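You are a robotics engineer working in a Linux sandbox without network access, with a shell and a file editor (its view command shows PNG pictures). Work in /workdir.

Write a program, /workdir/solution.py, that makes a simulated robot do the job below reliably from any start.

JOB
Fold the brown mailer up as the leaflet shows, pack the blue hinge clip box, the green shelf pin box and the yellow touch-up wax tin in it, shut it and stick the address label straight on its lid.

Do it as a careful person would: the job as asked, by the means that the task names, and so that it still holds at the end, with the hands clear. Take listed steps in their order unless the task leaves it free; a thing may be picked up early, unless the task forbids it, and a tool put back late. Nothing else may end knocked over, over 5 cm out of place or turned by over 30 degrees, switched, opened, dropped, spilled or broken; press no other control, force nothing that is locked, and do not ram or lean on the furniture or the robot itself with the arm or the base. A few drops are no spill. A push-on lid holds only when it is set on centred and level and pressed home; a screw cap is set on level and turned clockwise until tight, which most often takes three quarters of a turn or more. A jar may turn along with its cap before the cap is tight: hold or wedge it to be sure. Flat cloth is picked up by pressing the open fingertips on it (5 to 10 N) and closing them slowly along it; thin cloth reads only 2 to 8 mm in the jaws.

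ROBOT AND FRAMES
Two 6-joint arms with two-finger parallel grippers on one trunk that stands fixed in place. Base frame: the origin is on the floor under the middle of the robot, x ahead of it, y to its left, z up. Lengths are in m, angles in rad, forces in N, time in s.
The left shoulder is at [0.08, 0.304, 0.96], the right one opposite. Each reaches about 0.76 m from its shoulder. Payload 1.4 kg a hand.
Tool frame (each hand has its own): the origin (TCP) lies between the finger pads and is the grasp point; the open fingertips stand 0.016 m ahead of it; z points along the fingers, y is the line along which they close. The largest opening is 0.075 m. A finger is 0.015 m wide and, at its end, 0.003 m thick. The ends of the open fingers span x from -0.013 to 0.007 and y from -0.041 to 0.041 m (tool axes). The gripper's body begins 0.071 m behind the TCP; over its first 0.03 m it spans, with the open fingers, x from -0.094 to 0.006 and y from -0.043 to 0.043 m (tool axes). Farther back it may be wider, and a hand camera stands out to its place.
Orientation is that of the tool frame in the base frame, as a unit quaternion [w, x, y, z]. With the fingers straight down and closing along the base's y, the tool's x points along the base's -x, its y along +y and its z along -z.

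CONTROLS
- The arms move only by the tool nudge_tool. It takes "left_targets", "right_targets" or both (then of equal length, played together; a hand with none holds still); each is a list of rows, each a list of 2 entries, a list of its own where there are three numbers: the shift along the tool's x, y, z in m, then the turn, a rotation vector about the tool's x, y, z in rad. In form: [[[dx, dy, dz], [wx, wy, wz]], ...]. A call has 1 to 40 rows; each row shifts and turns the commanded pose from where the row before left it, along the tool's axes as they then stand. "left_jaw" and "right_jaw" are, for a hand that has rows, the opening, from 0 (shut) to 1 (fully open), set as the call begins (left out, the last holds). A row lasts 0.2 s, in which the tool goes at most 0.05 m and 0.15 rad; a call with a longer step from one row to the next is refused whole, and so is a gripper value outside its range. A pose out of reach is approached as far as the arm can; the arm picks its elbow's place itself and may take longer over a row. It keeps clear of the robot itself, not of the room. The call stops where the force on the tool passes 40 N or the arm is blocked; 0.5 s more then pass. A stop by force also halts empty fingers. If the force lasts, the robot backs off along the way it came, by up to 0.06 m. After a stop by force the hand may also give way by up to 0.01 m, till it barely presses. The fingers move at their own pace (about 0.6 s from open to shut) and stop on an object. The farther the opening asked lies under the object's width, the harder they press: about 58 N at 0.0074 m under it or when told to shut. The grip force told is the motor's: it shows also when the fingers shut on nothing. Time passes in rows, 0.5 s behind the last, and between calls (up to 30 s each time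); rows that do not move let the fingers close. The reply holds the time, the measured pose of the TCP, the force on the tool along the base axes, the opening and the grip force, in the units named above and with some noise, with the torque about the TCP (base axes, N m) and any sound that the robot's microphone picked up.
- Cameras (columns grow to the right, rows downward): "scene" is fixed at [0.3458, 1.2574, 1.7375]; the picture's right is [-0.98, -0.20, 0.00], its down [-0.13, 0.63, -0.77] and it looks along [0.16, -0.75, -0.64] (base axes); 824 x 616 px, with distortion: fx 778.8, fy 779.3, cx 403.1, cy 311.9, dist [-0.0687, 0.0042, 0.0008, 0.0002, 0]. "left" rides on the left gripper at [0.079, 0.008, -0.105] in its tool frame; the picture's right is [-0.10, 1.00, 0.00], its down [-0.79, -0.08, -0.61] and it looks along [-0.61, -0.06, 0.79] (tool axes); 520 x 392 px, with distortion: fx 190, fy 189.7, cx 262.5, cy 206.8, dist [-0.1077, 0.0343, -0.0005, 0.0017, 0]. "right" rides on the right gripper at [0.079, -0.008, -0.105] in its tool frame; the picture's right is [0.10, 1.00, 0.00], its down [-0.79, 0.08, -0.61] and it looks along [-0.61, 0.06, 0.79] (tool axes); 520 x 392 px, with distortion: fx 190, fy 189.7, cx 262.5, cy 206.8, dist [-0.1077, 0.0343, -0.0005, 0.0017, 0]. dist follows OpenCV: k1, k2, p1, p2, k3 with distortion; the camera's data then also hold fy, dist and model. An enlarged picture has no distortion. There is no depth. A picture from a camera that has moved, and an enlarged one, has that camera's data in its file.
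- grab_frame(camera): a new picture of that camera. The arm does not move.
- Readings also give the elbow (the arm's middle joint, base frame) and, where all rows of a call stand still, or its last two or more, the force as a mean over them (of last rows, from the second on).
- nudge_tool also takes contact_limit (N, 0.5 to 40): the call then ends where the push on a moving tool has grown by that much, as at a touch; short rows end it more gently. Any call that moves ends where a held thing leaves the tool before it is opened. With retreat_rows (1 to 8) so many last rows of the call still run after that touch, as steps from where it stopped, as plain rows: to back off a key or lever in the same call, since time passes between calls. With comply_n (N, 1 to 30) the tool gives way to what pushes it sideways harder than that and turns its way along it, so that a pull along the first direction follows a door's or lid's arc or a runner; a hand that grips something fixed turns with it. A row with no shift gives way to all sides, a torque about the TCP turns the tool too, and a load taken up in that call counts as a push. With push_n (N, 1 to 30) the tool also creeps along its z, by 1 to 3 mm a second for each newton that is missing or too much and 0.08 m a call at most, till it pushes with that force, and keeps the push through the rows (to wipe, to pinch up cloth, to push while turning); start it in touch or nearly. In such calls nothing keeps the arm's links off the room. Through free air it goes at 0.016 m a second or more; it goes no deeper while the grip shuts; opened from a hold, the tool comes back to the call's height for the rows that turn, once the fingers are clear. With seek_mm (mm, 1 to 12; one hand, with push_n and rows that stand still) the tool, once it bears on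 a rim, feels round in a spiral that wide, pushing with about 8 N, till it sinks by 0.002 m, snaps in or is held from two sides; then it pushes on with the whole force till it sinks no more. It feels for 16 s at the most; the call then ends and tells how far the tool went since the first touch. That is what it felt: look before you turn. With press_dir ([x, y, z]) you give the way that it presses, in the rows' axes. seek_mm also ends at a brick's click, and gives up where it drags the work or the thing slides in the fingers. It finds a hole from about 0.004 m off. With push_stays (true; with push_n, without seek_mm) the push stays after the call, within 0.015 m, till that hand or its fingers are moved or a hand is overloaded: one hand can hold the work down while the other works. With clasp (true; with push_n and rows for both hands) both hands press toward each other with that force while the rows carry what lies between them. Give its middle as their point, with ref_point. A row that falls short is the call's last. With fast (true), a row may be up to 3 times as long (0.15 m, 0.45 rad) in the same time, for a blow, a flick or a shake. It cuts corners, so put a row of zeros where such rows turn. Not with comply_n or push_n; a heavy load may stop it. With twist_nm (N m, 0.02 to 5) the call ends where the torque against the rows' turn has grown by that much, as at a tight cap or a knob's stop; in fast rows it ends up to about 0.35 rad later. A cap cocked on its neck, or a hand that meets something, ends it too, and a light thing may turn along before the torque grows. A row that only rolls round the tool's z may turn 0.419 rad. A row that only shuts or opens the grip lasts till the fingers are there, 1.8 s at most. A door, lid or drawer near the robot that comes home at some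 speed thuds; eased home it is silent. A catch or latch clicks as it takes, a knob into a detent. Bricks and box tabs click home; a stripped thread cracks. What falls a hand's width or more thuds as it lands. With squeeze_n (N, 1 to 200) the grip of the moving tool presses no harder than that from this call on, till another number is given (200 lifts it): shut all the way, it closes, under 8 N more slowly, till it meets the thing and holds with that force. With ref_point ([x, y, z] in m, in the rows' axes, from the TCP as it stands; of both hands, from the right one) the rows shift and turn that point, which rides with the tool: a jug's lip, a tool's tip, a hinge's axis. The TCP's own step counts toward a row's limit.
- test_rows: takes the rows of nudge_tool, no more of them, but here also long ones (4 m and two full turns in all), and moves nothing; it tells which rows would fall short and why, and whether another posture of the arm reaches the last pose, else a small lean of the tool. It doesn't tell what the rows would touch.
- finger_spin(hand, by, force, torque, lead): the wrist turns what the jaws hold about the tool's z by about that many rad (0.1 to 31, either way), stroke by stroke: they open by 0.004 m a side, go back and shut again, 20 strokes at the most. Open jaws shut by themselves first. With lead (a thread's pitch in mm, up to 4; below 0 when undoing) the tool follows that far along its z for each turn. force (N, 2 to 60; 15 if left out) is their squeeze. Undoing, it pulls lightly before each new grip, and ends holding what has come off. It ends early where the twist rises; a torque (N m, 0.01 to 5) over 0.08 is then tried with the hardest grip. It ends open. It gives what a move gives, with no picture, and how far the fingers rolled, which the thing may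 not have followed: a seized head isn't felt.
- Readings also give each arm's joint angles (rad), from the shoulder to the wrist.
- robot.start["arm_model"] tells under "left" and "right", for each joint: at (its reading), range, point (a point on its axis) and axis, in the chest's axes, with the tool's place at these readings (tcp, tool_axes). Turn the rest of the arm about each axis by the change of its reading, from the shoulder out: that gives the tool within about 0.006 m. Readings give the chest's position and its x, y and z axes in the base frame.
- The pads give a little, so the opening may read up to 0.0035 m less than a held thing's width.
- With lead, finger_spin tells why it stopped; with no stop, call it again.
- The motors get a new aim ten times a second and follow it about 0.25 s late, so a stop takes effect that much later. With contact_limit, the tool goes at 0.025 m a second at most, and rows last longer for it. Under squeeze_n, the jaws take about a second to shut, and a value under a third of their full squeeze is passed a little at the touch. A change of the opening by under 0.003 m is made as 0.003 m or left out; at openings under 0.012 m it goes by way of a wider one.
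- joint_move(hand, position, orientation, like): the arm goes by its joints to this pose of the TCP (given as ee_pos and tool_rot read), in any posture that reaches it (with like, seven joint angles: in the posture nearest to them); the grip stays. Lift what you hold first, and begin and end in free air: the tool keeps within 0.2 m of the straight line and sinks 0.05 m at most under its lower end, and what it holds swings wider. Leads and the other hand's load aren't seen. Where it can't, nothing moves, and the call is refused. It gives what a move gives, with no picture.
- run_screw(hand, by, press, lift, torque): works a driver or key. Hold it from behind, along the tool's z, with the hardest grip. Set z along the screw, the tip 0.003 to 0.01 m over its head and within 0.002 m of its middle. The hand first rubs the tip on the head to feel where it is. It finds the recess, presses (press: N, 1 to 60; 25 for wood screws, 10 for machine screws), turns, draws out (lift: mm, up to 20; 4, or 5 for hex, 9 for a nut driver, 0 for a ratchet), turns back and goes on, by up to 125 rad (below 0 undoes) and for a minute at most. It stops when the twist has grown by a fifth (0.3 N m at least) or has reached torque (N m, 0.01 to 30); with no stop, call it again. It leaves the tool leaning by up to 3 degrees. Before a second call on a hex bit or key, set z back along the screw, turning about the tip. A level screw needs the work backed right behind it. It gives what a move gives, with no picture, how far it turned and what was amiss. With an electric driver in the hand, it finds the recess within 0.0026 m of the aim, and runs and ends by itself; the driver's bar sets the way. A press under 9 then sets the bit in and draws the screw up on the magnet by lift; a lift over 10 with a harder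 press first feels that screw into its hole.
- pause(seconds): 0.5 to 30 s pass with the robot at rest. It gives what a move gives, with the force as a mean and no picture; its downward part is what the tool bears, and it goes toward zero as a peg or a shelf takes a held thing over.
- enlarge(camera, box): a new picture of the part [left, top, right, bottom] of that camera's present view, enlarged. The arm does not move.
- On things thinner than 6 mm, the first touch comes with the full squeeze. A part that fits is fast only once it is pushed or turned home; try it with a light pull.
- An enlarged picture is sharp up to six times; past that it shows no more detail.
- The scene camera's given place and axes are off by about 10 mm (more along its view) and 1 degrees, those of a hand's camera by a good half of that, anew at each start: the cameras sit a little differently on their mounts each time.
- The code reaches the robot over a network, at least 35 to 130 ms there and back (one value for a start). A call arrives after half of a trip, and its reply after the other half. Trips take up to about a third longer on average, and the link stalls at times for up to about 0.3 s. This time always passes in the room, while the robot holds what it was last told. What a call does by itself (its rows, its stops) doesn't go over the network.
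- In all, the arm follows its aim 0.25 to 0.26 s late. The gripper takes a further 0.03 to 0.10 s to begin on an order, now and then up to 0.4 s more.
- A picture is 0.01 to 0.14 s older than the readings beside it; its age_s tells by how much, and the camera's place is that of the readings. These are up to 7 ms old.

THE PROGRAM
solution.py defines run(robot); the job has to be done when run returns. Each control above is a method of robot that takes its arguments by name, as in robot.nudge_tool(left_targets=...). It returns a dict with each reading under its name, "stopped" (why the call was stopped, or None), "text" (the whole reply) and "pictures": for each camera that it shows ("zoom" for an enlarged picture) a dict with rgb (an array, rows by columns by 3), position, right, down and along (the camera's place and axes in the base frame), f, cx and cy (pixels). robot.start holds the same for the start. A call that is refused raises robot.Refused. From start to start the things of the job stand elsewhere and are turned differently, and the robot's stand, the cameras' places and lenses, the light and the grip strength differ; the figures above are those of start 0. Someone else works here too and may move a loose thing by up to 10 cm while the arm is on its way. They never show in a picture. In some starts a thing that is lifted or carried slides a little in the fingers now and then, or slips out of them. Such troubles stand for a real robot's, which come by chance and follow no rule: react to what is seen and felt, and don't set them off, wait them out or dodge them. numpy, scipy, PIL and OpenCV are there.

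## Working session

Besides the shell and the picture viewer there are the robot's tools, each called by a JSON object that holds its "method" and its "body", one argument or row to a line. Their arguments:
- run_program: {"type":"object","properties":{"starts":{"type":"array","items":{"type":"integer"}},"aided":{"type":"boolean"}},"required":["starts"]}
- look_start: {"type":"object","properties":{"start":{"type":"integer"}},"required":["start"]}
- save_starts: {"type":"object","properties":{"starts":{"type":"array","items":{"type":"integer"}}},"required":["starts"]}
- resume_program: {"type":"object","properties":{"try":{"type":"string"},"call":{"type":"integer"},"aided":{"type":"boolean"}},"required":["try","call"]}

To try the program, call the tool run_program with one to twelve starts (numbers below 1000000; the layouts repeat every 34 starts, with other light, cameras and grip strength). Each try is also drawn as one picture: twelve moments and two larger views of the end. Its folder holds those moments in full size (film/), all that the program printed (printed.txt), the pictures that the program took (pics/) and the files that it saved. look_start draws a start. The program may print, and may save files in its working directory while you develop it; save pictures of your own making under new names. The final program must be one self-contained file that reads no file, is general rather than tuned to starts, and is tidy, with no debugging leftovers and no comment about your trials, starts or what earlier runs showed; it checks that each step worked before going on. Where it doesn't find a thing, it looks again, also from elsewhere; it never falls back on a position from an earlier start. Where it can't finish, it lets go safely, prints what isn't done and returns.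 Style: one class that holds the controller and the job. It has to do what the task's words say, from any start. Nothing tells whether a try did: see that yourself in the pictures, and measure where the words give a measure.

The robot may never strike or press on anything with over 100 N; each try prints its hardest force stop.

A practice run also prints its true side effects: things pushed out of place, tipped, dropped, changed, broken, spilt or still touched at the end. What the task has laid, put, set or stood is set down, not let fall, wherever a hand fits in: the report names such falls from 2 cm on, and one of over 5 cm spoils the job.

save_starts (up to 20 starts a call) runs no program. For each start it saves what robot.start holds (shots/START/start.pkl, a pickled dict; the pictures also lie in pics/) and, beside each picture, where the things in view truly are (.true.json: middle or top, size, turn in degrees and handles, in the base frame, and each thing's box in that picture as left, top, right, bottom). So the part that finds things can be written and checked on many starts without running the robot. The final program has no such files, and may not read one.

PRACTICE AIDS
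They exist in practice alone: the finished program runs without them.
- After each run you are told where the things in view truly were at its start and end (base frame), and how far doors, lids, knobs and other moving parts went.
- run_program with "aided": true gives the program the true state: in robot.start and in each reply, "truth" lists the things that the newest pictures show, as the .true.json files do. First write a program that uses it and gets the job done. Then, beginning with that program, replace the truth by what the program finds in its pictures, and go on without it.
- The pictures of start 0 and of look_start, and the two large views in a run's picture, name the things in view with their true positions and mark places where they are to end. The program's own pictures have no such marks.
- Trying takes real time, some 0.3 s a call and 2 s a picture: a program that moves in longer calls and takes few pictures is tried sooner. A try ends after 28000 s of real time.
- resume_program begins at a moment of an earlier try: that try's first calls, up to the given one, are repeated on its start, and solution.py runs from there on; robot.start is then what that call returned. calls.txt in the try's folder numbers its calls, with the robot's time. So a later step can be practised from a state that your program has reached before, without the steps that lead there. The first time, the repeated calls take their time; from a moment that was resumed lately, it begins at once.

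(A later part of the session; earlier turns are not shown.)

```bash
cd /workdir && for d in 083_start2 083_start27 093_start2 093_start18 093_start7 093_start5 093_start9 086_start11; do echo "-- $d"; sed -n '/== shut/,/== held/p' runs/$d/log.txt | grep -E 'grip|err|shut 0|!!' | sed 's/dbox.*//' | cut -c1-120; done
```

```text
-- 083_start2
844 grip (-1, 0, 50) -62   
851 dragged l tip[-76 0 66] err[-9 -5 6] F[0 -2 -10] f14  
851 dragged r tip[76 0 71] err[-8 1 10] F[0 4 -13] f14  
857 dragged l tip[-76 -0 65] err[-2 -1 5] F[5 1 -9] f14  
857 dragged r tip[76 -0 72] err[-0 2 11] F[4 1 -14] f14  
865 label err [4 3 0] 0
870 around r tip[268 -130 82] err[4 0 3] F[-0 1 -0] f4  
871 shut 0.0 r tip[267 -130 82] err[3 1 3] F[0 0 0] f3  
877 grip (-1, 0, 50) -62   
881 label err [4 3 0] 0
886 around r tip[267 -130 82] err[3 1 3] F[0 -0 -0] f4  
887 shut 0.0003 r tip[267 -128 86] err[3 3 7] F[0 0 -1] f4  
-- 083_start27
634 grip (-1, 0, 50) -70   
641 dragged l tip[-76 0 60] err[1 -4 -0] F[-1 -3 -8] f11  
641 dragged r tip[76 -0 59] err[3 9 -1] F[-0 2 -7] f11  
649 label err [3 22 0] 1
654 around r tip[337 -222 85] err[2 1 6] F[0 0 -0] f3  
655 shut 0.0 r tip[336 -221 85] err[1 1 6] F[0 -0 0] f3  
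661 grip (-1, 0, 50) -70   
665 label err [3 21 0] 2
670 around r tip[338 -219 85] err[3 3 6] F[-0 0 0] f3  
671 shut 0.0 r tip[339 -219 85] err[4 3 6] F[-0 -0 0] f3  
677 grip (-1, 0, 50) -70   
681 label err [3 22 0] 2
683 around r tip[335 -224 79] err[-0 -1 -0] F[0 1 -0] f3  
684 shut 0.0003 r tip[336 -220 86] err[1 2 7] F[0 1 -2] f2  
-- 093_start2
642 grip (-1, 0, 50) -62   
649 dragged l tip[-80 -0 58] err[-11 -5 -2] F[2 -3 -8] f10  
649 dragged r tip[80 0 63] err[0 20 2] F[0 1 -8] f10  
657 dragged l tip[-76 0 58] err[3 -1 -2] F[4 0 -9] f12  
657 dragged r tip[76 -0 62] err[5 -5 2] F[0 -3 -8] f12  
665 label err [3 3 0] -0
669 around r tip[264 -127 82] err[2 -0 3] F[-1 2 -1] f3  
670 shut 0.0 r tip[263 -126 82] err[2 1 3] F[-0 1 -0] f4  
676 grip (-1, 0, 50) -62   
680 label err [4 3 0] 0
682 around r tip[262 -128 78] err[1 -1 -1] F[-0 2 -2] f3  
683 shut 0.0003 r tip[260 -124 85] err[-0 3 6] F[0 3 -3] f8  
-- 093_start18
604 grip (-1, 0, 50) -62   
609 dragged l tip[-77 -0 60] err[-2 -3 -1] F[0 -4 -9] f16  
609 dragged r tip[77 0 62] err[2 -4 1] F[1 4 -10] f16  
617 dragged l tip[-77 0 60] err[5 -6 -1] F[-1 -1 -7] f11  
617 dragged r tip[77 0 62] err[9 1 2] F[0 2 -11] f11  
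625 label err [5 -16 0] -2
630 around r tip[280 -89 83] err[1 1 4] F[-0 2 -1] f3  
631 shut 0.0 r tip[280 -83 89] err[1 7 10] F[0 1 -1] f3  
-- 093_start7
638 grip (-1, 0, 50) -62   
   !! 642 right hand out of reach, approached as far as the arm can: row 6 (row 6: the arm would meet the other arm; sho
   !! 643 right hand out of reach, approached as far as the arm can: row 1 (row 1: the arm would meet the other arm; sho
643 dragged l tip[-77 -0 76] err[-6 14 8] F[6 -4 -46] f9  
643 dragged r tip[77 -0 75] err[0 0 0] F[0 -0 0] f9  
   !! 650 right hand out of reach, approached as far as the arm can: row 7 (row 7: the arm would meet the other arm; sho
   !! 651 right hand out of reach, approached as far as the arm can: row 1 (row 1: the arm would meet the other arm; sho
651 dragged l tip[-78 0 73] err[-6 14 7] F[6 -4 -43] f7  
651 dragged r tip[78 0 81] err[0 0 0] F[-0 -0 -0] f7  
   !! 658 right hand out of reach, approached as far as the arm can: row 7 (row 7: the arm would meet the other arm; sho
   !! 659 right hand out of reach, approached as far as the arm can: row 1 (row 1: the arm would meet the other arm; sho
659 dragged l tip[-77 0 78] err[-6 14 8] F[6 -4 -46] f11  
659 dragged r tip[77 -0 79] err[0 0 0] F[-0 -0 0] f11  
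   !! 666 right hand out of reach, approached as far as the arm can: row 7 (row 7: the arm would meet the other arm; sho
   !! 667 right hand out of reach, approached as far as the arm can: row 1 (row 1: the arm would meet the other arm; sho
667 dragged l tip[-78 0 73] err[-6 14 7] F[6 -4 -42] f7  
667 dragged r tip[78 0 76] err[0 0 0] F[0 -0 1] f7  
   !! 675 right hand out of reach, approached as far as the arm can: row 4 (row 4: the arm would meet the other arm; sho
675 dragged l tip[-77 -0 65] err[-6 14 7] F[5 -5 -41] f8  
675 dragged r tip[77 -0 59] err[0 0 0] F[-0 0 -0] f8  
685 dragged l tip[-78 -0 59] err[-4 -6 -1] F[0 -2 -8] f12 riw=102 
685 dragged r tip[78 -0 59] err[2 2 -1] F[-1 5 -10] f12  
693 label err [12 22 0] 0
696 around r tip[244 -199 79] err[0 0 -0] F[-0 1 -0] f4  
697 shut 0.0002 r tip[246 -194 86] err[2 5 7] F[-1 4 -5] f6  
-- 093_start5
595 grip (1, 0, 50) -88   
599 label err [-1 4 0] 0
601 around r tip[290 177 78] err[-0 -1 -1] F[0 -0 -0] f5  
602 shut 0.0003 r tip[290 185 90] err[-1 7 11] F[0 0 -1] f4  
-- 093_start9
687 grip (1, 0, 50) -88   
691 label err [-7 -5 0] 1
694 around r tip[216 28 77] err[2 -2 -2] F[1 1 -1] f4  
695 shut 0.0005 r tip[216 31 84] err[2 1 5] F[0 2 -3] f5  
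-- 086_start11
637 grip (1, 0, 50) -88   
641 label err [2 2 0] -1
644 around r tip[239 -8 79] err[0 1 -0] F[-0 -1 1] f4  
645 shut 0.0006 r tip[239 -4 81] err[0 4 2] F[-1 -2 1] f3  
```

```bash
cd /workdir && wc -l src/*.py && cat mk && cat src/h_label.py src/i_job.py src/z_dev.py
```

```text
   152 src/a_base.py
   155 src/b_mailer.py
   398 src/c_vision.py
    70 src/c_zplan.py
   353 src/d_control.py
   456 src/e_fold.py
   200 src/f_shut.py
   224 src/g_pack.py
    82 src/h_label.py
   178 src/i_job.py
    90 src/z_dev.py
  2358 total
#!/usr/bin/env python3
# ./mk exp.py [RUN_START CHECKPOINT]   e.g. 78_3 shut
import sys,glob,pickle,base64,zlib,py_compile
src=''.join(open(f).read() for f in sorted(glob.glob('/workdir/src/[a-x]_*.py')))+open('/workdir/src/z_dev.py').read()
ck=None
if len(sys.argv)>2:
    r,_,s=sys.argv[2].partition('_')
    d=glob.glob(f'/workdir/runs/{int(r):03d}_'+(f'start{s}' if s else '*'))[0]; f=glob.glob(f'{d}/**/ck_{sys.argv[3]}.pkl',recursive=True)[0]; b=open(f,'rb').read()
    ck=base64.b64encode(zlib.compress(b)).decode(); print('resume',d.split('/')[-1],'call',pickle.loads(b)['n'])
open('/workdir/solution.py','w').write(src+f'CK={ck!r}\n'+open(sys.argv[1]).read()); py_compile.compile('/workdir/solution.py',doraise=True)

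    # ------------------------------------------------------------ labelling

    def label_grip(self):
        """The plainest way to take the label that leaves the arm some leeway."""
        def leeway(grip):
            return min(0.1, *(self.leeway('right', self.label @ tip_at([0, y, z], label_attitude(*grip)))
                              for y, z in ((-0.07, 0.09), (-0.055, 0), (-0.026, 0.004), (-0.01, 0.07))))
        return max(LABEL_GRIPS, key=leeway)

    def labelling_place(self, grip):
        """Where the shut box is to lie so that the hand can lay the label on it with this grip."""
        def leeway(box):
            return min(0.12, *(self.leeway('right', box @ laying(grip, *u)) for u in ((LABEL_DROOP, 0.068, 0.06), (8,), (8, 0.105, 0.03))))
        return max((on_bench(*self.plan.rest[:2, 3], heading) for heading in (-88, -79, -70, -62)), key=leeway)

    def take_label(self, grip):
        """Pinches the label's free end and peels it off. Tells how far right of its middle it is held, or None."""
        hand = 'right'

        def at(y, z):
            return self.label @ tip_at([0, y, z], label_attitude(*grip))
        self.overlook(hand, *self.label[:2, 3], 0.22)
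        self.go({hand: [at(-0.07, 0.09)]}, jaws={hand: 0.35}, still=2)
        found = fit_label(self.look(hand), self.label, True)
        self.log(f'label {found.score:.2f} {fm(apply(inverse(self.label), found.pose[:3, 3]) * 1e3)} {heading_of(inverse(self.label) @ found.pose):.0f}')
        if found.score < 0.2 or np.greater(gap(found.pose, self.label), (0.02, 0.2)).any():
            return None
        self.label = found.pose
        self.lab2()
        self.go({hand: [at(-0.058, 0.03), at(-0.055, 0)]}, speed=0.1, still=1)
        self.settle([hand], 3)
        self.go({hand: [(at(-0.026, 0.004), self.arms[hand].force)]}, speed=0.05, still=1)
        self.log('around', hand)
        self.go({}, jaws={hand: 0}, still=6, squeeze_n=20)
        self.log(f'shut {self.reading[hand + "_gripper_width"]}', hand)
        aside = apply(inverse(self.label) @ self.true_pose(hand), TIP)[0]
        for path in (((-0.027, 0.02), (-0.015, 0.045)), ((-0.01, 0.07), (-0.03, 0.11))):
            self.follow(hand, [at(*point) for point in path], speed=0.04, still=1)
        view = self.look(hand)
        self.log(f'left {fit_label(view, self.label, True).score:.2f} {locate_label(view).score:.2f} {self.reading[hand + "_gripper_width"]}')
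        if fit_label(view, self.label, True).score < 0.2 and locate_label(view).score < 0.3:
            return aside
        self.go({}, jaws={hand: 0.35}, still=2, squeeze_n=200)
        return None

    def lay_label(self, grip, aside):
        """Sets the label's far end on the lid, lowers the rest, and lets go while the left hand holds it down."""
        def at(*place):
            return self.box @ pose(p=[aside, 0, 0]) @ laying(grip, *place)

        def finger(z, push=0, out=0.0):
            return self.spot('left', out - LABEL_X, 0.026, LID_Z + z, *LABEL_HOLD, (0, 0, -push))
        self.watch(cameras=['left'])
        self.go({'right': [at(LABEL_DROOP, 0.068, 0.06)]}, speed=0.12, still=1)
        self.watch(cameras=['left'])
        self.go({'right': [at(LABEL_DROOP, 0.068, 0.015)]}, speed=0.12, still=1)
        self.settle(['right'], 2, 2, 0.0015)
        self.lab('above')
        self.go({'right': [at(LABEL_DROOP, 0.068, -0.002)]}, speed=0.03, still=1)
        self.lab('touch')
        self.follow('right', [at(slope) for slope in np.linspace(LABEL_DROOP, 8, 5)[1:]], speed=0.03, still=1)
        self.lab('laid')
        self.go({'left': [finger(0.06, out=0.04), finger(0.015, out=0.005)]}, jaws={'left': 0})
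        self.go({'left': [finger(0.002), finger(0.002, 8)]}, speed=0.04, still=2)
        self.lab('held')
        self.go({}, jaws={'right': 0.16}, still=2, squeeze_n=200)
        self.lab('open')
        self.follow('right', [self.shifted('right', at(8), 0, -0.02, 0.002), self.shifted('right', at(8), 0, -0.04, 0.03)], speed=0.03, still=1)
        self.lab('off')
        self.go({'left': [finger(0.002), finger(0.015), finger(0.06, out=0.08)]}, speed=0.08)
        self.go({'right': [self.shifted('right', at(8), 0.05, -0.03, 0.1), self.lookout('right')]})

    def rub_label(self):
        """Presses the label on with the left hand's fingertips, row by row."""
        for opening, rows in ((0.014, (0.03, 0.01, -0.01, -0.03)), (0.044, (-0.031, -0.01, 0.01, 0.031))):
            path = [self.spot('left', -LABEL_X, y, LID_Z + z, 90, 0, 0, (0, 0, -push))
                    for y in rows for z, push in ((0.014, 0), (0, 0), (0, 9), (0, 9), (0, 0), (0.014, 0))]
            self.go({'left': path[:1]}, jaws={'left': opening / OPENING})
            self.go({'left': path}, speed=0.07)
            self.lab('dabbed')
        self.go({'left': [self.shifted('left', path[-1], z=0.05), self.lookout('left')]}, still=1)

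    # ------------------------------------------------------------ the job

    def find_label(self):
        """Looks for the label from above till two looks from different places agree."""
        seen = [locate_label(view) for view in self.survey if view.camera == 'right']
        for x, y in LABEL_LOOKOUTS:
            found = locate_label(self.overlook('right', x, y, 0.27))
            self.log(f'label {found.score:.2f} {fm(found.pose[:3, 3] * 1e3)} {heading_of(found.pose):.0f}')
            if found.score > 0.3 and any(f.score > 0.2 and np.less(gap(f.pose, found.pose), (0.025, 0.3)).all() for f in seen):
                self.label = found.pose
                return
            seen.append(found)
        raise Unfinished('the label is not to be seen')

    def find_items(self):
        """Looks over the left of the bench for the items, for free wood and for the leaflet."""
        views = [self.overlook('left', x, y) for x, y in ITEM_LOOKOUTS[:2]]
        self.wood = bench_map(self.survey + views, self.box)
        views += [view for view in self.survey if view.camera == 'left']
        for item in ITEMS:
            if not self.sight_item(item, views):
                self.search_item(item)
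            self.ilog(item)
        found = locate_leaflet(views[:2] + views[-2:])
        if found.score < 0.4:
            found = locate_leaflet([self.overlook('left', x, y, 0.28) for x, y in ITEM_LOOKOUTS[2:]])
        self.leaflet = found.pose
        self.log(f'leaflet {found.score:.2f} {fm(found.pose[:2, 3] * 1e3)} {heading_of(found.pose):.0f}')

    def in_the_way(self, item):
        return room_left(outline_of(self.places[item.name], item.size), self.plan).min() < 0.008

    def make_room(self):
        """Plans where the mailer is to lie, and moves the items out of its way."""
        self.find_label()
        self.find_items()
        self.plan = plan_places(self.box, self.label, self.leaflet)
        self.log('plan ' + ' '.join(fm([*M[:2, 3] * 1e3, heading_of(M)]) for M in self.plan.route + [self.plan.walls, self.plan.right, self.plan.rest]))
        for _ in range(9):
            blocking = [item for item in ITEMS if self.in_the_way(item)]
            if not blocking:
                return
            self.set_aside(max(blocking, key=lambda item: self.places[item.name][1, 3]))
        raise Unfinished('there is no room to fold the mailer')

    def fold_box(self):
        self.go_on_at(self.plan.route[1])
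        for station in self.plan.route[2:]:
            self.bring(station)
        self.park(*HANDS)
        self.watch()
        self.checkpoint('dragged')
        self.fold_wall('back wall')
        if self.plan.back is not self.plan.walls:
            self.go_on_at(self.plan.walls)
        self.fold_wall('front wall')
        self.checkpoint('walls')
        self.fold_ears('left')
        self.go_on_at(self.plan.ears)
        self.fold_ears('right')
        self.go_on_at(self.plan.right)
        self.checkpoint('ears')
        self.fold_side('right')
        self.go_on_at(self.plan.rest)
        self.checkpoint('rside')
        self.fold_side('left')
        self.watch()
        self.checkpoint('sides')

    def lies_inside(self, item):
        view = self.look_in()
        self.measure([view], self.box, None, [()])
        share = colour_inside(view, self.box, item.colour, CARD + item.size[2]) / np.prod(item.size[:2])
        self.log(f'inside {share:.2f}')
        self.ilog(item)
        return share > 0.25

    def pack(self, item):
        for _ in range(6):
            self.rise('left', 0.14)
            self.keep_place()
            self.overlook('left', *self.places[item.name][:2, 3])
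            self.refind(item)
            if (np.abs(apply(inverse(self.box), self.places[item.name][:3, 3])[:2]) < (0.09, 0.055)).all():
                break
            if not self.grip_choices(item, item.tilts):
                self.set_aside(item)
            elif (tilt := self.pick_up(item, item.tilts)) is not None:
                self.put_in(item, tilt)
                if self.holds(item) and self.carrying:
                    self.put_down(item, self.free_place(item, tilt), tilt)
                    continue
                self.carrying = False
                if self.lies_inside(item):
                    break
        else:
            raise Unfinished(f'the {item.name} is not packed')
        self.places[item.name] = self.box

    def fold_wings(self):
        for hand in (*HANDS, 'left'):
            name = f'{hand} wing'
            self.park(*HANDS)
            self.watch({'left wing': (-45, 120), 'right wing': (-45, 120), 'lid': (-3, 25)})
            for attempt in tries(5, lambda: self.angles[name] > 86, f'the {name} does not stay in'):
                self.keep_place()
                (self.hold_side if hand == 'left' else self.hold_front)(OTHER[hand])
                self.fold_wing(hand, 7 + 3 * attempt)
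                self.park(hand)
                self.watch({name: (-45, 130), 'lid': (-3, 25)}, [hand])
        self.park(*HANDS)

    def bend_tuck(self):
        for _ in tries(4, lambda: self.angles['tuck flap'] > 48, 'the tuck flap does not stay in'):
            self.keep_place()
            self.hold_front('left')
            self.go({'right': [self.spot('right', 0.1, -0.03, 0.24, 45, 35, 50)]})
            self.fold_tuck('right')
            self.park('right')
            self.watch({'tuck flap': (0, 100), 'lid': (-3, 25)}, ['right'])
        self.park(*HANDS)
        self.watch({'lid': (-3, 25)})

    def shut_lid(self):
        down = False
        for attempt in tries(6, lambda: self.angles['lid'] > (86 if down else 88.5) and self.match > 0.55, 'the lid is not shut'):
            self.keep_place()
            self.go({'left': [self.spot('left', 0.25, -0.01, 0.16, 20, 22, 30)],
                     'right': [self.spot('right', 0.1, -0.03, 0.24, 45, 35, 50)]})
            down = (self.angles['lid'] > 66 or self.lower_lid('right', (5, 2, 8)[attempt % 3])) and self.press_lid('right')
            self.park(*HANDS)
            still_open = any(colour_inside(view, self.box, colour, LID_Z) > 4.5e-4
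                             for view in map(self.look, HANDS) for colour in ('blue', 'green'))
            states = OPEN_LID if still_open else ((91, 90), (72, 100), *OPEN_LID[2:])
            self.watch(guesses=[{'lid': lid, 'tuck flap': tuck} for lid, tuck in states])
        self.angles.update({'lid': 91, 'tuck flap': 90})

    def label_box(self):
        for attempt in range(4):
            if attempt:
                self.find_label()
            grip = self.label_grip()
            self.log(f'grip {grip} {heading_of(self.labelling_place(grip)):.0f}')
            self.station = self.labelling_place(grip)
            if np.greater(gap(self.box, self.station), (0.025, 0.08)).any():
                self.go_on_at(self.station)
            if (aside := self.take_label(grip)) is not None:
                break
        else:
            raise Unfinished('the label does not come off the feeder')
        self.checkpoint('held')
        self.lay_label(grip, aside)
        self.rub_label()
        self.park(*HANDS)
        self.watch()
        wanted = self.box @ pose(p=[LABEL_X, 0, LID_Z])
        found = max((fit_label(self.look(hand), wanted, False) for hand in HANDS), key=lambda fit: fit.score)
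        self.lab(f'end {found.score:.2f} {fm(apply(inverse(wanted), found.pose[:3, 3]) * 1e3)} {heading_of(inverse(wanted) @ found.pose):.0f}')
        if found.score < 0.08 or np.greater(gap(found.pose, wanted), (0.015, 0.14)).any():
            raise Unfinished('the label does not lie straight on the lid')

    def work(self):
        self.calibrate()
        self.log('cal ' + fm(self.misfit, 1))
        self.make_room()
        self.checkpoint('room')
        self.fold_box()
        for item in ITEMS:
            self.pack(item)
        self.checkpoint('packed')
        self.fold_wings()
        self.checkpoint('wings')
        self.bend_tuck()
        self.checkpoint('flaps')
        self.shut_lid()
        self.checkpoint('shut')
        self.label_box()

import pickle,base64,zlib,time
np.set_printoptions(precision=4,suppress=True,linewidth=200)
def fm(v,n=0): return '['+' '.join(f'{x:.{n}f}' for x in v)+']'
SHORT=lambda k:''.join(w[0] for w in k.split()) if ' ' in k else k
REC=[]
class Dev(MailerJob):
    def __init__(s,robot,ck=None):
        s.n=0; s.truth={}; s.warned=None; s.clicks=0; s.carrying=False; s.trouble=None; s.places={}
        if ck is None: super().__init__(robot)
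        else:
            s.__dict__.update(pickle.loads(zlib.decompress(base64.b64decode(ck)))); s.robot=robot; s.angles={**dict.fromkeys(NAMES[1:],0.0),**s.angles}
            for a in s.arms.values(): a.holding=getattr(a,'holding',a.force[2]<-10)
            if 'station' not in s.__dict__: s.station=s.box; s.leaflet=on_bench(1.5,0,-90)
        s.take(robot.start)
    def take(s,r):
        for t in r.get('truth',[]): s.truth[t['name'].replace('brown mailer ','').replace('lid wing','wing')]=dict(t,n=s.n)
    def call(s,control,**a):
        try: r=super().call(control,**a)
        except s.robot.Refused as e:
            print('   REFUSED',s.n,control,str(e)[:200]); raise
        s.n+=1; s.take(r)
        REC.append(dict(n=s.n,control=control,**{h:dict(q=s.read_joints(h),qd=s.arms[h].q-s.arms[h].offset,lag=s.arms[h].lag.copy(),sent=s.arms[h].sent,F=s.arms[h].force,read=s.read_pose(h),f=s.reading[h+'_force']) for h in HANDS}))
        if control in('nudge_tool','joint_move','pause'):
            ex=[l for l in r['text'].split('\n') if l and not l.startswith(('t:','left_','right_','stops so far','hardest press','chest','left joints','right joints'))]
            if ex: print('   !!',s.n,' | '.join(ex)[:260])
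        for c,p in (r.get('pictures') or {}).items():
            cam=a.get('camera',c); cv2.imwrite(f'p{s.n:03d}_{cam}.png',p['rgb'][:,:,::-1])
            v=s.view_of(cam,p)
            pickle.dump(dict({k:x for k,x in p.items() if k!='rgb'},cam=cam,prior=v.prior,q=getattr(v,'q',None),truth=s.truth,n=s.n,box=s.box,angles=s.angles),open(f'p{s.n:03d}_{cam}.pkl','wb'))
        return r
    def command_for(s,hand,aim,force):
        M=super().command_for(hand,aim,force); arm=s.arms[hand]; e=gap(forward(arm.model,arm.q)[0],aim)
        if (e[0]>0.002 or e[1]>0.02) and s.warned!=(s.n,hand): s.warned=(s.n,hand); print('   IK',s.n+1,hand,fm(e,3),fm(arm.q,2))
        return M
    def measure(s,views,box,spans,guesses):
        ok=super().measure(views,box,spans,guesses); f=s.fit; g=list(guesses[0])
        print(f"{s.n:3d} {'recog' if g else 'track'} {f.score:.2f} n{f.count:.0f}",' '.join(f'{SHORT(n)}:{f.angles.get(n,0):.0f}' for n in dict.fromkeys([*(spans or {}),*g])),'|',s.state()); return ok
    def shot(s,*a): pass
    def peek(s,h='left'): s.look(h); s.log('peek')
    def checkpoint(s,name):
        d={k:v for k,v in s.__dict__.items() if k not in('robot','survey','sightings','views','fit')}; d['survey']=[]; d['sightings']=[]
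        d['reading']={k:v for k,v in s.reading.items() if k not in('pictures','truth')}
        pickle.dump(d,open(f'ck_{name}.pkl','wb')); print(f'== {name} call {s.n} t={s.reading["t"]:.0f}')
    def tbox(s):
        m=s.truth['brown mailer']; return on_bench(*m['centre'][:2],m['yaw'])
    def now(s,n): return s.truth[n]['now']
    def changed(s,k,v):
        if abs(v-s.__dict__.setdefault('shown',{}).get(k,0))<1.5: return False
        s.shown[k]=v; return True
    def state(s):
        if 'brown mailer' not in s.truth: return ''
        m=s.truth['brown mailer']; D=inverse(s.box)@s.tbox()
        return ' '.join(f"{SHORT(k)}={t['now']:.0f}" for k,t in sorted(s.truth.items()) if 'now' in t and s.changed(k,t['now']))+f" dbox{fm([*D[:2,3]*1e3,heading_of(D)])}"+(f" tilt{m['tilt']}" if m['tilt'] else '')
    def log(s,tag,h=None):
        o=''
        if h:
            arm=s.arms[h]; M=s.true_pose(h); tip=apply(inverse(s.box)@M,TIP); c=apply(inverse(s.box)@arm.aim,TIP)
            F=s.felt(h)
            o=f"{h[0]} tip{fm(tip*1e3)} err{fm((tip-c)*1e3)} F{fm(s.box[:3,:3].T@F)} f{max(np.linalg.norm(s.reading[x+'_force']) for x in HANDS):.0f}"
        print(f"{s.n:3d} {tag} {o}",s.state())
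    def shot0(s,p=(0,0,0.04),half=0.16):
        c=s.scene_pic; d=apply(s.box,p)-c['position']; z=d@c['along']; u=c['cx']+c['f']*(d@c['right'])/z; v=c['cy']+c['f']*(d@c['down'])/z; k=half*c['f']/z
        u=np.clip(u,k*1.33,823-k*1.33); v=np.clip(v,k,615-k)
        return s.call('enlarge',camera='scene',box=[int(b) for b in (u-k*1.33,v-k,u+k*1.33,v+k)])
import builtins,traceback
LOG=open('log.txt','w')
def print(*a,**k): builtins.print(*a,**k,file=LOG); LOG.flush()
def attempt(d,f):
    try: f()
    except Exception as e:
        print(traceback.format_exc()); builtins.print('FAIL',d.n,repr(e)[:200])
    else: builtins.print('ok',d.n)
def make(robot):
    d=Dev(robot,CK)
    if CK is None: d.scene_pic={k:v for k,v in robot.start['pictures']['scene'].items() if k!='rgb'}
    return d
def lab(d,tag):
    t=d.truth['address label']; B=inverse(d.tbox()); print(d.n,tag,'label',fm(apply(B,t['centre'])*1e3),f"yaw{wrap(t['yaw']-d.truth['brown mailer']['yaw']):.0f} tilt{t['tilt']}",fm((np.array(t['foot_top_z'])-BENCH)*1e3),*[h[0]+fm(apply(B@d.true_pose(h),TIP)*1e3) for h in HANDS],d.state())
Dev.lab=lab

def ilog(d,item):
    t=d.truth.get(item.name); P=d.places.get(item.name)
    if t is None or P is None: return
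    print(d.n,item.colour,'true',fm(np.array(t['centre'])*1e3),f"{t['yaw']:.0f} tilt{t.get('tilt',0)} err",fm((P[:2,3]-t['centre'][:2])*1e3),f"{wrap(heading_of(P)-t['yaw'],180):.0f}",'inbox',fm(apply(inverse(d.tbox()),t['centre'])*1e3),f"{wrap(t['yaw']-heading_of(d.tbox()),180):.0f}",'' if t['n']==d.n else 'OLD')
Dev.ilog=ilog

def lab2(d):
    t=d.truth['address label']; print(d.n,'label err',fm(apply(inverse(d.label),t['centre'])*1e3),f"{wrap(t['yaw']-heading_of(d.label)):.0f}")
Dev.lab2=lab2
```

```bash
cd /workdir && cat src/d_control.py
```

```text
# Where the right hand holds the base down while a wall is folded: out, y and the fingers' attitude.
WALL_HOLDS = {'back wall': (-0.01, -0.03, (80, 46, 80)), 'front wall': (0.045, 0.023, (35, 26, 90))}
EAR_HOLD, SIDE_HOLD, LABEL_HOLD = (0.045, -0.006, (55, 14, 95)), (0.015, -0.01, (60, 29, 0)), (-20, 45, 90)
# The wall's angle, the ear's angle and the fingers' slant while a wall is turned up; last, where it is let go.
WALL_STAGES = {'back wall': ((0, 42, 0), (45, 36, 10), (72, 18, 30), (92, 0, 37), (98, -18, 45), (66, 2, 37)),
               'front wall': ((0, 42, -10), (35, 38, 20), (60, 24, 42), (88, 2, 52), (100, -11, 50), (68, 0, 55))}

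# The pushing finger's attitude (toward, tilt, roll) by the angle of the flap that it pushes.
FRONT_PUSH = ((20, 65, 25, 90), (60, 60, 32, 90), (90, 58, 42, 85), (105, 55, 45, 55), (120, 52, 45, 15),
              (135, 50, 45, -10), (150, 45, 44, -20))
# The angles of a side's outer wall, top and inner wall that it may be left at.
ROLLED_SIDE = ((90, 80, 100), (58, 40, 65), (57, 54, 48))
RAISED_SIDE = ((50, 3, 9), (0, 4, 16))
# The lid's and the tuck flap's angles after a try to shut it.
OPEN_LID = ((18, 72), (2, 60), (36, 72), (54, 72))
# How the label may be taken: the camera's side, the fingers' skew and their tilt.
LABEL_GRIPS = ((1, 0, 50), (-1, 0, 50), (1, 20, 50), (-1, -20, 50), (1, 20, 42), (-1, -20, 42), (1, 32, 42), (1, 20, 35))
ASIDE_TILTS = (25, 35, 12, 45, 0)
# The fingers' tilt and roll while they drag an item.
DRAW_ATTITUDES = ((20, 0), (35, 0), (0, 75), (0, -75), (-25, 0), *((tilt, roll) for tilt in (40, 50, 58, 65) for roll in (85, -85)))
LABEL_LOOKOUTS = ((0.42, -0.27), (0.55, -0.3), (0.36, -0.15), (0.36, -0.4))
ITEM_LOOKOUTS = ((0.48, 0.4), (0.4, 0.55), (0.58, 0.3), (0.36, 0.25), (0.42, 0.05))


def scheduled(table, at):
    first, *others = np.transpose(table)
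    return [np.interp(at, first, column) for column in others]


class Unfinished(Exception):
    """A step could not be done."""


def tries(count, done, failure):
    """Counts the tries at a step till it is done."""
    for attempt in range(count):
        if done():
            return
        yield attempt
    if not done():
        raise Unfinished(failure)


class MailerJob:
    """The two arms' controller and the job that it does."""

    def __init__(self, robot):
        self.robot, self.reading = robot, robot.start
        self.arms = {}
        for hand in HANDS:
            model = arm_model(robot.start['arm_model'][hand], np.array(robot.start['chest position']))
            self.arms[hand] = SimpleNamespace(model=model, offset=np.zeros(6), mount=np.eye(4), jaw=1.0, holding=False)
            self.adopt(hand)
        self.scene_error = np.eye(4)
        self.box, self.angles, self.match = None, dict.fromkeys(NAMES[1:], 0.0), 0.0
        self.sightings, self.survey, self.clicks = [], [], 0
        self.trouble, self.carrying = None, False
        self.places, self.label, self.leaflet, self.wood = {}, None, None, None
        self.plan, self.station = None, None

    # ------------------------------------------------------------ moving

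    def call(self, control, **arguments):
        reply = getattr(self.robot, control)(**arguments)
        if 'left_ee_pos' in reply:
            self.reading = reply
        self.clicks += sum(line.count('click') for line in reply['text'].splitlines() if line.startswith('heard'))
        return reply

    def read_joints(self, hand):
        return np.array(self.reading[f'{hand}_joint angles'])[JOINTS]

    def read_pose(self, hand):
        w, x, y, z = self.reading[f'{hand}_tool_rot']
        return pose(Rotation.from_quat([x, y, z, w]).as_matrix(), self.reading[f'{hand}_ee_pos'])

    def correction(self, hand, q, offset):
        """What turns a pose reckoned from the motors into the true one."""
        model = self.arms[hand].model
        return forward(model, q + offset)[0] @ inverse(forward(model, q)[0])

    def torques(self, hand):
        """The joints' outside load, from how far they stand off their command."""
        arm, q = self.arms[hand], self.read_joints(hand)
        return STIFFNESS * (solve_joints(arm.model, arm.sent, q)[0] - q - arm.lag)

    def true_pose(self, hand):
        offset = self.arms[hand].offset - FLEX * self.torques(hand)
        return self.correction(hand, self.read_joints(hand), offset) @ self.read_pose(hand)

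    def fingertip(self, hand):
        return apply(self.true_pose(hand), TIP)

    def felt(self, hand):
        """The force with which the fingertip pushes."""
        M, J, _ = forward(self.arms[hand].model, self.read_joints(hand))
        J = J[:3] + np.cross(J[3:].T, M[:3, :3] @ TIP).T
        trust = 1 / (STIFFNESS * FRICTION_LAG)
        return np.linalg.lstsq(J.T * trust[:, None], trust * self.torques(hand), rcond=None)[0]

    def adopt(self, hand):
        """Takes the hand's present pose as its aim, as the robot does after a stop."""
        arm = self.arms[hand]
        arm.sent, arm.lag, arm.force, arm.adrift = self.read_pose(hand), np.zeros(6), np.zeros(6), True
        arm.aim, arm.q = self.true_pose(hand), self.read_joints(hand) + arm.offset

    def command_for(self, hand, aim, force):
        """The pose to ask for so that the soft, sticky joints bring the fingertip to the aim and push with the force.

        The force has six entries: its last three are a torque about the fingertip.
        """
        arm = self.arms[hand]
        q, _ = solve_joints(arm.model, aim, arm.q)
        arm.lag = np.clip(arm.lag + 4 * (q - arm.q), -FRICTION_LAG, FRICTION_LAG)
        arm.q, arm.aim, arm.force = q, aim, force
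        torque = forward(arm.model, q)[1].T @ np.r_[force[:3], force[3:] + np.cross(aim[:3, :3] @ TIP, force[:3])]
        asked = q - arm.offset + torque * (1 / STIFFNESS + FLEX) + arm.lag
        return forward(arm.model, np.clip(asked, arm.model.limits[:, 0] + 0.01, arm.model.limits[:, 1] - 0.01))[0]

    def go(self, paths, speed=0.22, jaws=None, still=0, **options):
        """Plays a path of poses, or of poses with forces, for each hand named. Tells whether it ran to its end."""
        jaws, steps = jaws or {}, {}
        for hand in {**paths, **jaws}:
            arm, path = self.arms[hand], paths.get(hand, [])
            path = [(w, []) if isinstance(w, np.ndarray) else w for w in [(arm.aim, arm.force), *path]]
            steps[hand] = [(M, np.pad(force, (0, 6 - len(force)))) for M, force in path]
        legs = max(2, *map(len, steps.values()))
        steps = {hand: s + s[-1:] * (legs - len(s)) for hand, s in steps.items()}
        commands = []
        for i in range(legs - 1):
            need = max(max(far / speed, turn / 0.68, np.linalg.norm(s[i + 1][1] - s[i][1]) / 20)
                       for s in steps.values() for far, turn in [gap(s[i][0], s[i + 1][0])])
            count = max(1, int(np.ceil(need / 0.2 - 1e-6)))
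            commands += [{hand: self.command_for(hand, between(s[i][0], s[i + 1][0], u), (1 - u) * s[i][1] + u * s[i + 1][1])
                          for hand, s in steps.items()} for u in np.arange(1, count + 1) / count]
        return self.send(commands + commands[-1:] * still, jaws, options)

    def in_rows(self, commands):
        """The commands with more put in between wherever a step is too long for one row."""
        rows, last = [], {hand: self.arms[hand].sent for hand in commands[0]}
        for wanted in commands:
            parts = max(int(max((far + 0.016 * turn) / 0.049, turn / 0.148)) + 1
                        for hand in wanted for far, turn in [gap(last[hand], wanted[hand])])
            rows += [{hand: between(last[hand], M, (k + 1) / parts) for hand, M in wanted.items()} for k in range(parts)]
            last = wanted
        return rows

    def send(self, commands, jaws, options):
        """Plays the commands. Where card coming off the fingers or a resting hand stops a call, the rest is played on."""
        for hand, jaw in jaws.items():
            self.arms[hand].jaw = float(np.clip(jaw, 0, 1))
        orders, slips = {f'{hand}_jaw': self.arms[hand].jaw for hand in jaws}, 0
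        while commands:
            commands, arguments = self.in_rows(commands), {**options, **orders}
            for hand in commands[0]:
                poses = [self.arms[hand].sent] + [row[hand] for row in commands[:40]]
                shifts = [inverse(a) @ b for a, b in zip(poses, poses[1:])]
                arguments[f'{hand}_targets'] = [[d[:3, 3].tolist(), rlog(d[:3, :3]).tolist()] for d in shifts]
                self.arms[hand].sent = poses[-1]
            reply, orders = self.call('nudge_tool', **arguments), {}
            self.trouble = reply['stopped'] or ('out of reach' if 'hand out of reach' in reply['text'] else None)
            if not self.trouble:
                commands = commands[40:]
                continue
            reset = [hand for hand in HANDS if reply['stopped'] or f'{hand} hand out of reach' in reply['text']]
            resting = {hand: self.arms[hand].sent for hand in reset if hand not in commands[0]}
            for hand in reset:
                self.arms[hand].sent, self.arms[hand].adrift = self.read_pose(hand), True
            row = re.search(r'stopped in row (\d+) \((\w+) hand', reply['text'])
            if slips < 4 and (('left the tool' in self.trouble and not self.carrying) or (row and row[2] in resting)):
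                slips += 1
                commands = [{**resting, **c} for c in commands[min(int(row[1]) if row else 1, len(commands)) - 1:]]
                continue
            for hand in commands[0]:
                sent = self.arms[hand].sent
                self.adopt(hand)
                self.arms[hand].sent = sent
            if resting:
                trouble = self.trouble
                self.send([resting], {}, {})
                self.trouble = trouble
            return False
        return True

    def anchor(self, hand):
        """In free air: gives the robot an absolute aim again after a stop has left it in doubt."""
        arm = self.arms[hand]
        if arm.adrift:
            x, y, z, w = Rotation.from_matrix(arm.sent[:3, :3]).as_quat().tolist()
            with suppress(self.robot.Refused):
                self.call('joint_move', hand=hand, position=arm.sent[:3, 3].tolist(), orientation=[w, x, y, z])
                arm.adrift = False

    def wait(self, seconds):
        self.call('pause', seconds=float(seconds))

    def within_reach(self, hand, aim):
        """The aim, leant away from the shoulder about its fingertip as far as the arm's length asks for."""
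        model, tip = self.arms[hand].model, apply(aim, TIP)
        across = np.cross(unit((tip - model.points[0]) * [1, 1, 0]), UP)
        q = model.at
        for _ in range(12):
            q, error = solve_joints(model, aim, np.where(np.arange(6) == 2, np.maximum(q, 0.7), q), 0.05)
            lack = 0.52 * (np.cos(q[2] / 2) - np.cos(STRAIGHTEST / 2)) + error
            if lack < 0.001:
                break
            aim = tip_at(tip, rexp(across * min(lack / 0.25, 0.15)) @ aim[:3, :3])
        return aim

    def settle(self, hands, most=10, rounds=3, close=0.002, along=(1, 1, 1)):
        """Takes up the load that keeps the fingertips off their aims. Tells how far off they still are."""
        counted = self.box[:3, :3] * along @ self.box[:3, :3].T
        for left in range(rounds, -1, -1):
            off = {hand: counted @ (apply(self.arms[hand].aim, TIP) - self.fingertip(hand)) for hand in hands}
            worst = max(map(np.linalg.norm, off.values()))
            if worst < close or not left:
                return worst
            paths = {}
            for hand in hands:
                arm = self.arms[hand]
                M, J, _ = forward(arm.model, arm.q)
                J = J[:3] + np.cross(J[3:].T, M[:3, :3] @ TIP).T
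                more = np.pad(counted @ np.linalg.solve(J * (1 / STIFFNESS + FLEX) @ J.T, off[hand]), (0, 3))
                paths[hand] = [(arm.aim, np.clip(arm.force + more, np.minimum(arm.force, -most), np.maximum(arm.force, most)))]
            self.go(paths, still=1)

    # ------------------------------------------------------------ seeing

    def view_of(self, camera, picture):
        view = make_view(picture)
        view.camera = camera
        if camera in HANDS:
            view.q, view.sag = self.read_joints(camera), FLEX * self.torques(camera) * self.arms[camera].force.any()
        return self.corrected(view)

    def corrected(self, view):
        if view.camera in HANDS:
            arm = self.arms[view.camera]
            view.pose = view.prior = self.correction(view.camera, view.q, arm.offset - view.sag) @ view.told @ arm.mount
        else:
            view.pose = view.prior = self.scene_error @ view.told
        return view

    def look(self, camera):
        return self.view_of(camera, self.call('grab_frame', camera=camera)['pictures'][camera])

    def measure(self, views, box, spans, guesses):
        """Takes up the box's pose and fold angles from the views, if one of the guesses fits them."""
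        fit = max((measure_mailer(views, box, self.angles, spans or {}, guess) for guess in guesses), key=evidence)
        if fit.score > 0.45:
            self.box, self.angles = fit.box, fit.angles
        self.fit = fit
        self.match = fit.score
        return fit.score > 0.45

    def track(self, spans=None, cameras=HANDS, guesses=((),)):
        """Brings the box's pose and the angles of the creases named up to date from new pictures."""
        return self.measure([self.look(camera) for camera in cameras], self.box, spans, guesses)

    def watch(self, spans=None, cameras=HANDS, guesses=((),)):
        """Tracks the box; where it is not seen in its place, both hands look for it from above."""
        if self.track(spans, cameras, guesses):
            return
        for out, height in ((0.2, 0.22), (0.16, 0.26), (0.26, 0.2)):
            self.park(*HANDS)
            self.go({hand: [self.overview(hand, out, -0.06, height, 20, 15, 30)] for hand in HANDS}, still=2)
            views = [self.look(hand) for hand in HANDS]
            if self.measure(views, search_mailer(views, self.box, {**self.angles, **dict(guesses[0])}), spans, guesses):
                self.park(*HANDS)
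                self.track(spans, HANDS, guesses)
                return
        raise Unfinished('the mailer is not to be seen')

    def note_sighting(self, view, slack):
        """Measures where a hand's camera stands to the flat blank."""
        fit = fit_mailer([view], self.box, {}, box_slack=(1e-5, 1e-5), camera_slack=slack)
        if fit.score < 0.5:
            fit = locate_blank(view)
            view.prior = self.box @ inverse(fit.box) @ fit.poses[0]
            if gap(view.prior, view.told)[1] > 0.3:
                return
        else:
            view.prior = fit.poses[0]
        fit = fit_mailer([view], self.box, {}, box_slack=(1e-5, 1e-5), camera_slack=(0.05, 0.2), widths=(3, 2, 1.5, 1.5))
        if fit.score > 0.48 and fit.count > 60:
            lever = apply(view.pose, [0, 0, 0.15]) - view.pose[:3, 3]
            swing = np.block([[np.eye(3), np.cross(np.eye(3), lever).T * -1], [np.zeros((3, 3)), np.eye(3)]])
            doubt = fit.covariance[3:, 3:] + swing @ np.diag(np.repeat([0.0007, 0.002], 3) ** 2) @ swing.T
            self.sightings.append(SimpleNamespace(hand=view.camera, q=view.q, told=view.told, box=self.box, pose=view.pose,
                                                  weight=np.linalg.inv(np.linalg.cholesky(doubt))))

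    def solve_calibration(self):
        """Finds the joints' offsets, the cameras' mounting errors and the blank's pose that explain the sightings."""
        spread = np.r_[np.tile([0.01, 0.015, 0.02, 0.04, 0.04, 0.04, 0.006, 0.006, 0.008, 0.012, 0.012, 0.012], 2),
                       0.1, 0.1, 0.5]

        def unpack(x):
            hands = {hand: (p[:6], pose(rexp(p[9:]), p[6:9])) for hand, p in zip(HANDS, x[:24].reshape(2, 12))}
            return hands, pose(rexp(UP * x[26]) @ self.box[:3, :3], self.box[:3, 3] + [*x[24:26], 0])

        def misfits(x):
            hands, box = unpack(x)
            out = []
            for s in self.sightings:
                offset, mount = hands[s.hand]
                camera = s.box @ inverse(box) @ self.correction(s.hand, s.q, offset) @ s.told @ mount
                out.append(s.weight @ np.r_[camera[:3, 3] - s.pose[:3, 3], rlog(camera[:3, :3] @ s.pose[:3, :3].T)])
            return np.array(out)

        x = np.zeros(27)
        while self.sightings:
            x = least_squares(lambda x: np.r_[misfits(x).ravel(), x / spread], x, x_scale=spread, loss='soft_l1',
                              f_scale=2, max_nfev=15, ftol=1e-4).x
            errors = np.linalg.norm(misfits(x), axis=1)
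            if errors.max() < 7:
                break
            del self.sightings[errors.argmax()]
        hands, self.box = unpack(x)
        for hand, arm in self.arms.items():
            arm.q = arm.q - arm.offset + hands[hand][0]
            arm.offset, arm.mount = hands[hand]
            arm.aim = forward(arm.model, arm.q)[0]
        self.misfit = errors

    def find_blank(self, views):
        fits = [locate_blank(view) for view in views]
        support = [sum((g.score - 0.3) * g.count for g in fits if np.less(gap(f.box, g.box), (0.07, 0.2)).all())
                   + 0.1 * f.score * f.count for f in fits]
        best = fits[int(np.argmax(support))]
        return best.box if best.score > 0.48 and best.count > 100 else None

    def survey_pose(self, hand, middle, toward, tilt, roll, x, out, height):
        s = -SIDE[hand]
        R = axes(lean(-s * toward, tilt), turn_z(s * roll) @ [-1, 0, 0])
        return tip_at([x, middle + s * out, BENCH + height], R)

    def calibrate(self):
        self.box = self.find_blank([self.view_of(c, p) for c, p in self.robot.start['pictures'].items()])
        x, middle = 0.41, np.clip(self.box[1, 3], -0.05, 0.1)
        for hand in HANDS:
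            self.anchor(hand)
        stations = ((0, 10, 0, 0.03, 0.22, 0.22), (0, 0, -70, -0.03, 0.18, 0.15), (90, 35, -60, 0, 0.1, 0.12),
                    (90, 42, 0, 0.02, 0.08, 0.12), (0, 5, 25, 0.0, 0.12, 0.13), (20, 35, 0, 0.1, 0.11, 0.2),
                    (0, 10, -25, 0.03, 0.3, 0.2))
        for i, (toward, tilt, roll, dx, out, height) in enumerate(stations):
            self.go({hand: [self.survey_pose(hand, middle, toward, tilt, roll, x + dx, out, height)] for hand in HANDS},
                    still=2)
            for hand in HANDS:
                view = self.look(hand)
                self.survey.append(view)
                self.note_sighting(view, (0.015, 0.06) if i < 2 else (0.008, 0.03))
            self.solve_calibration()
```

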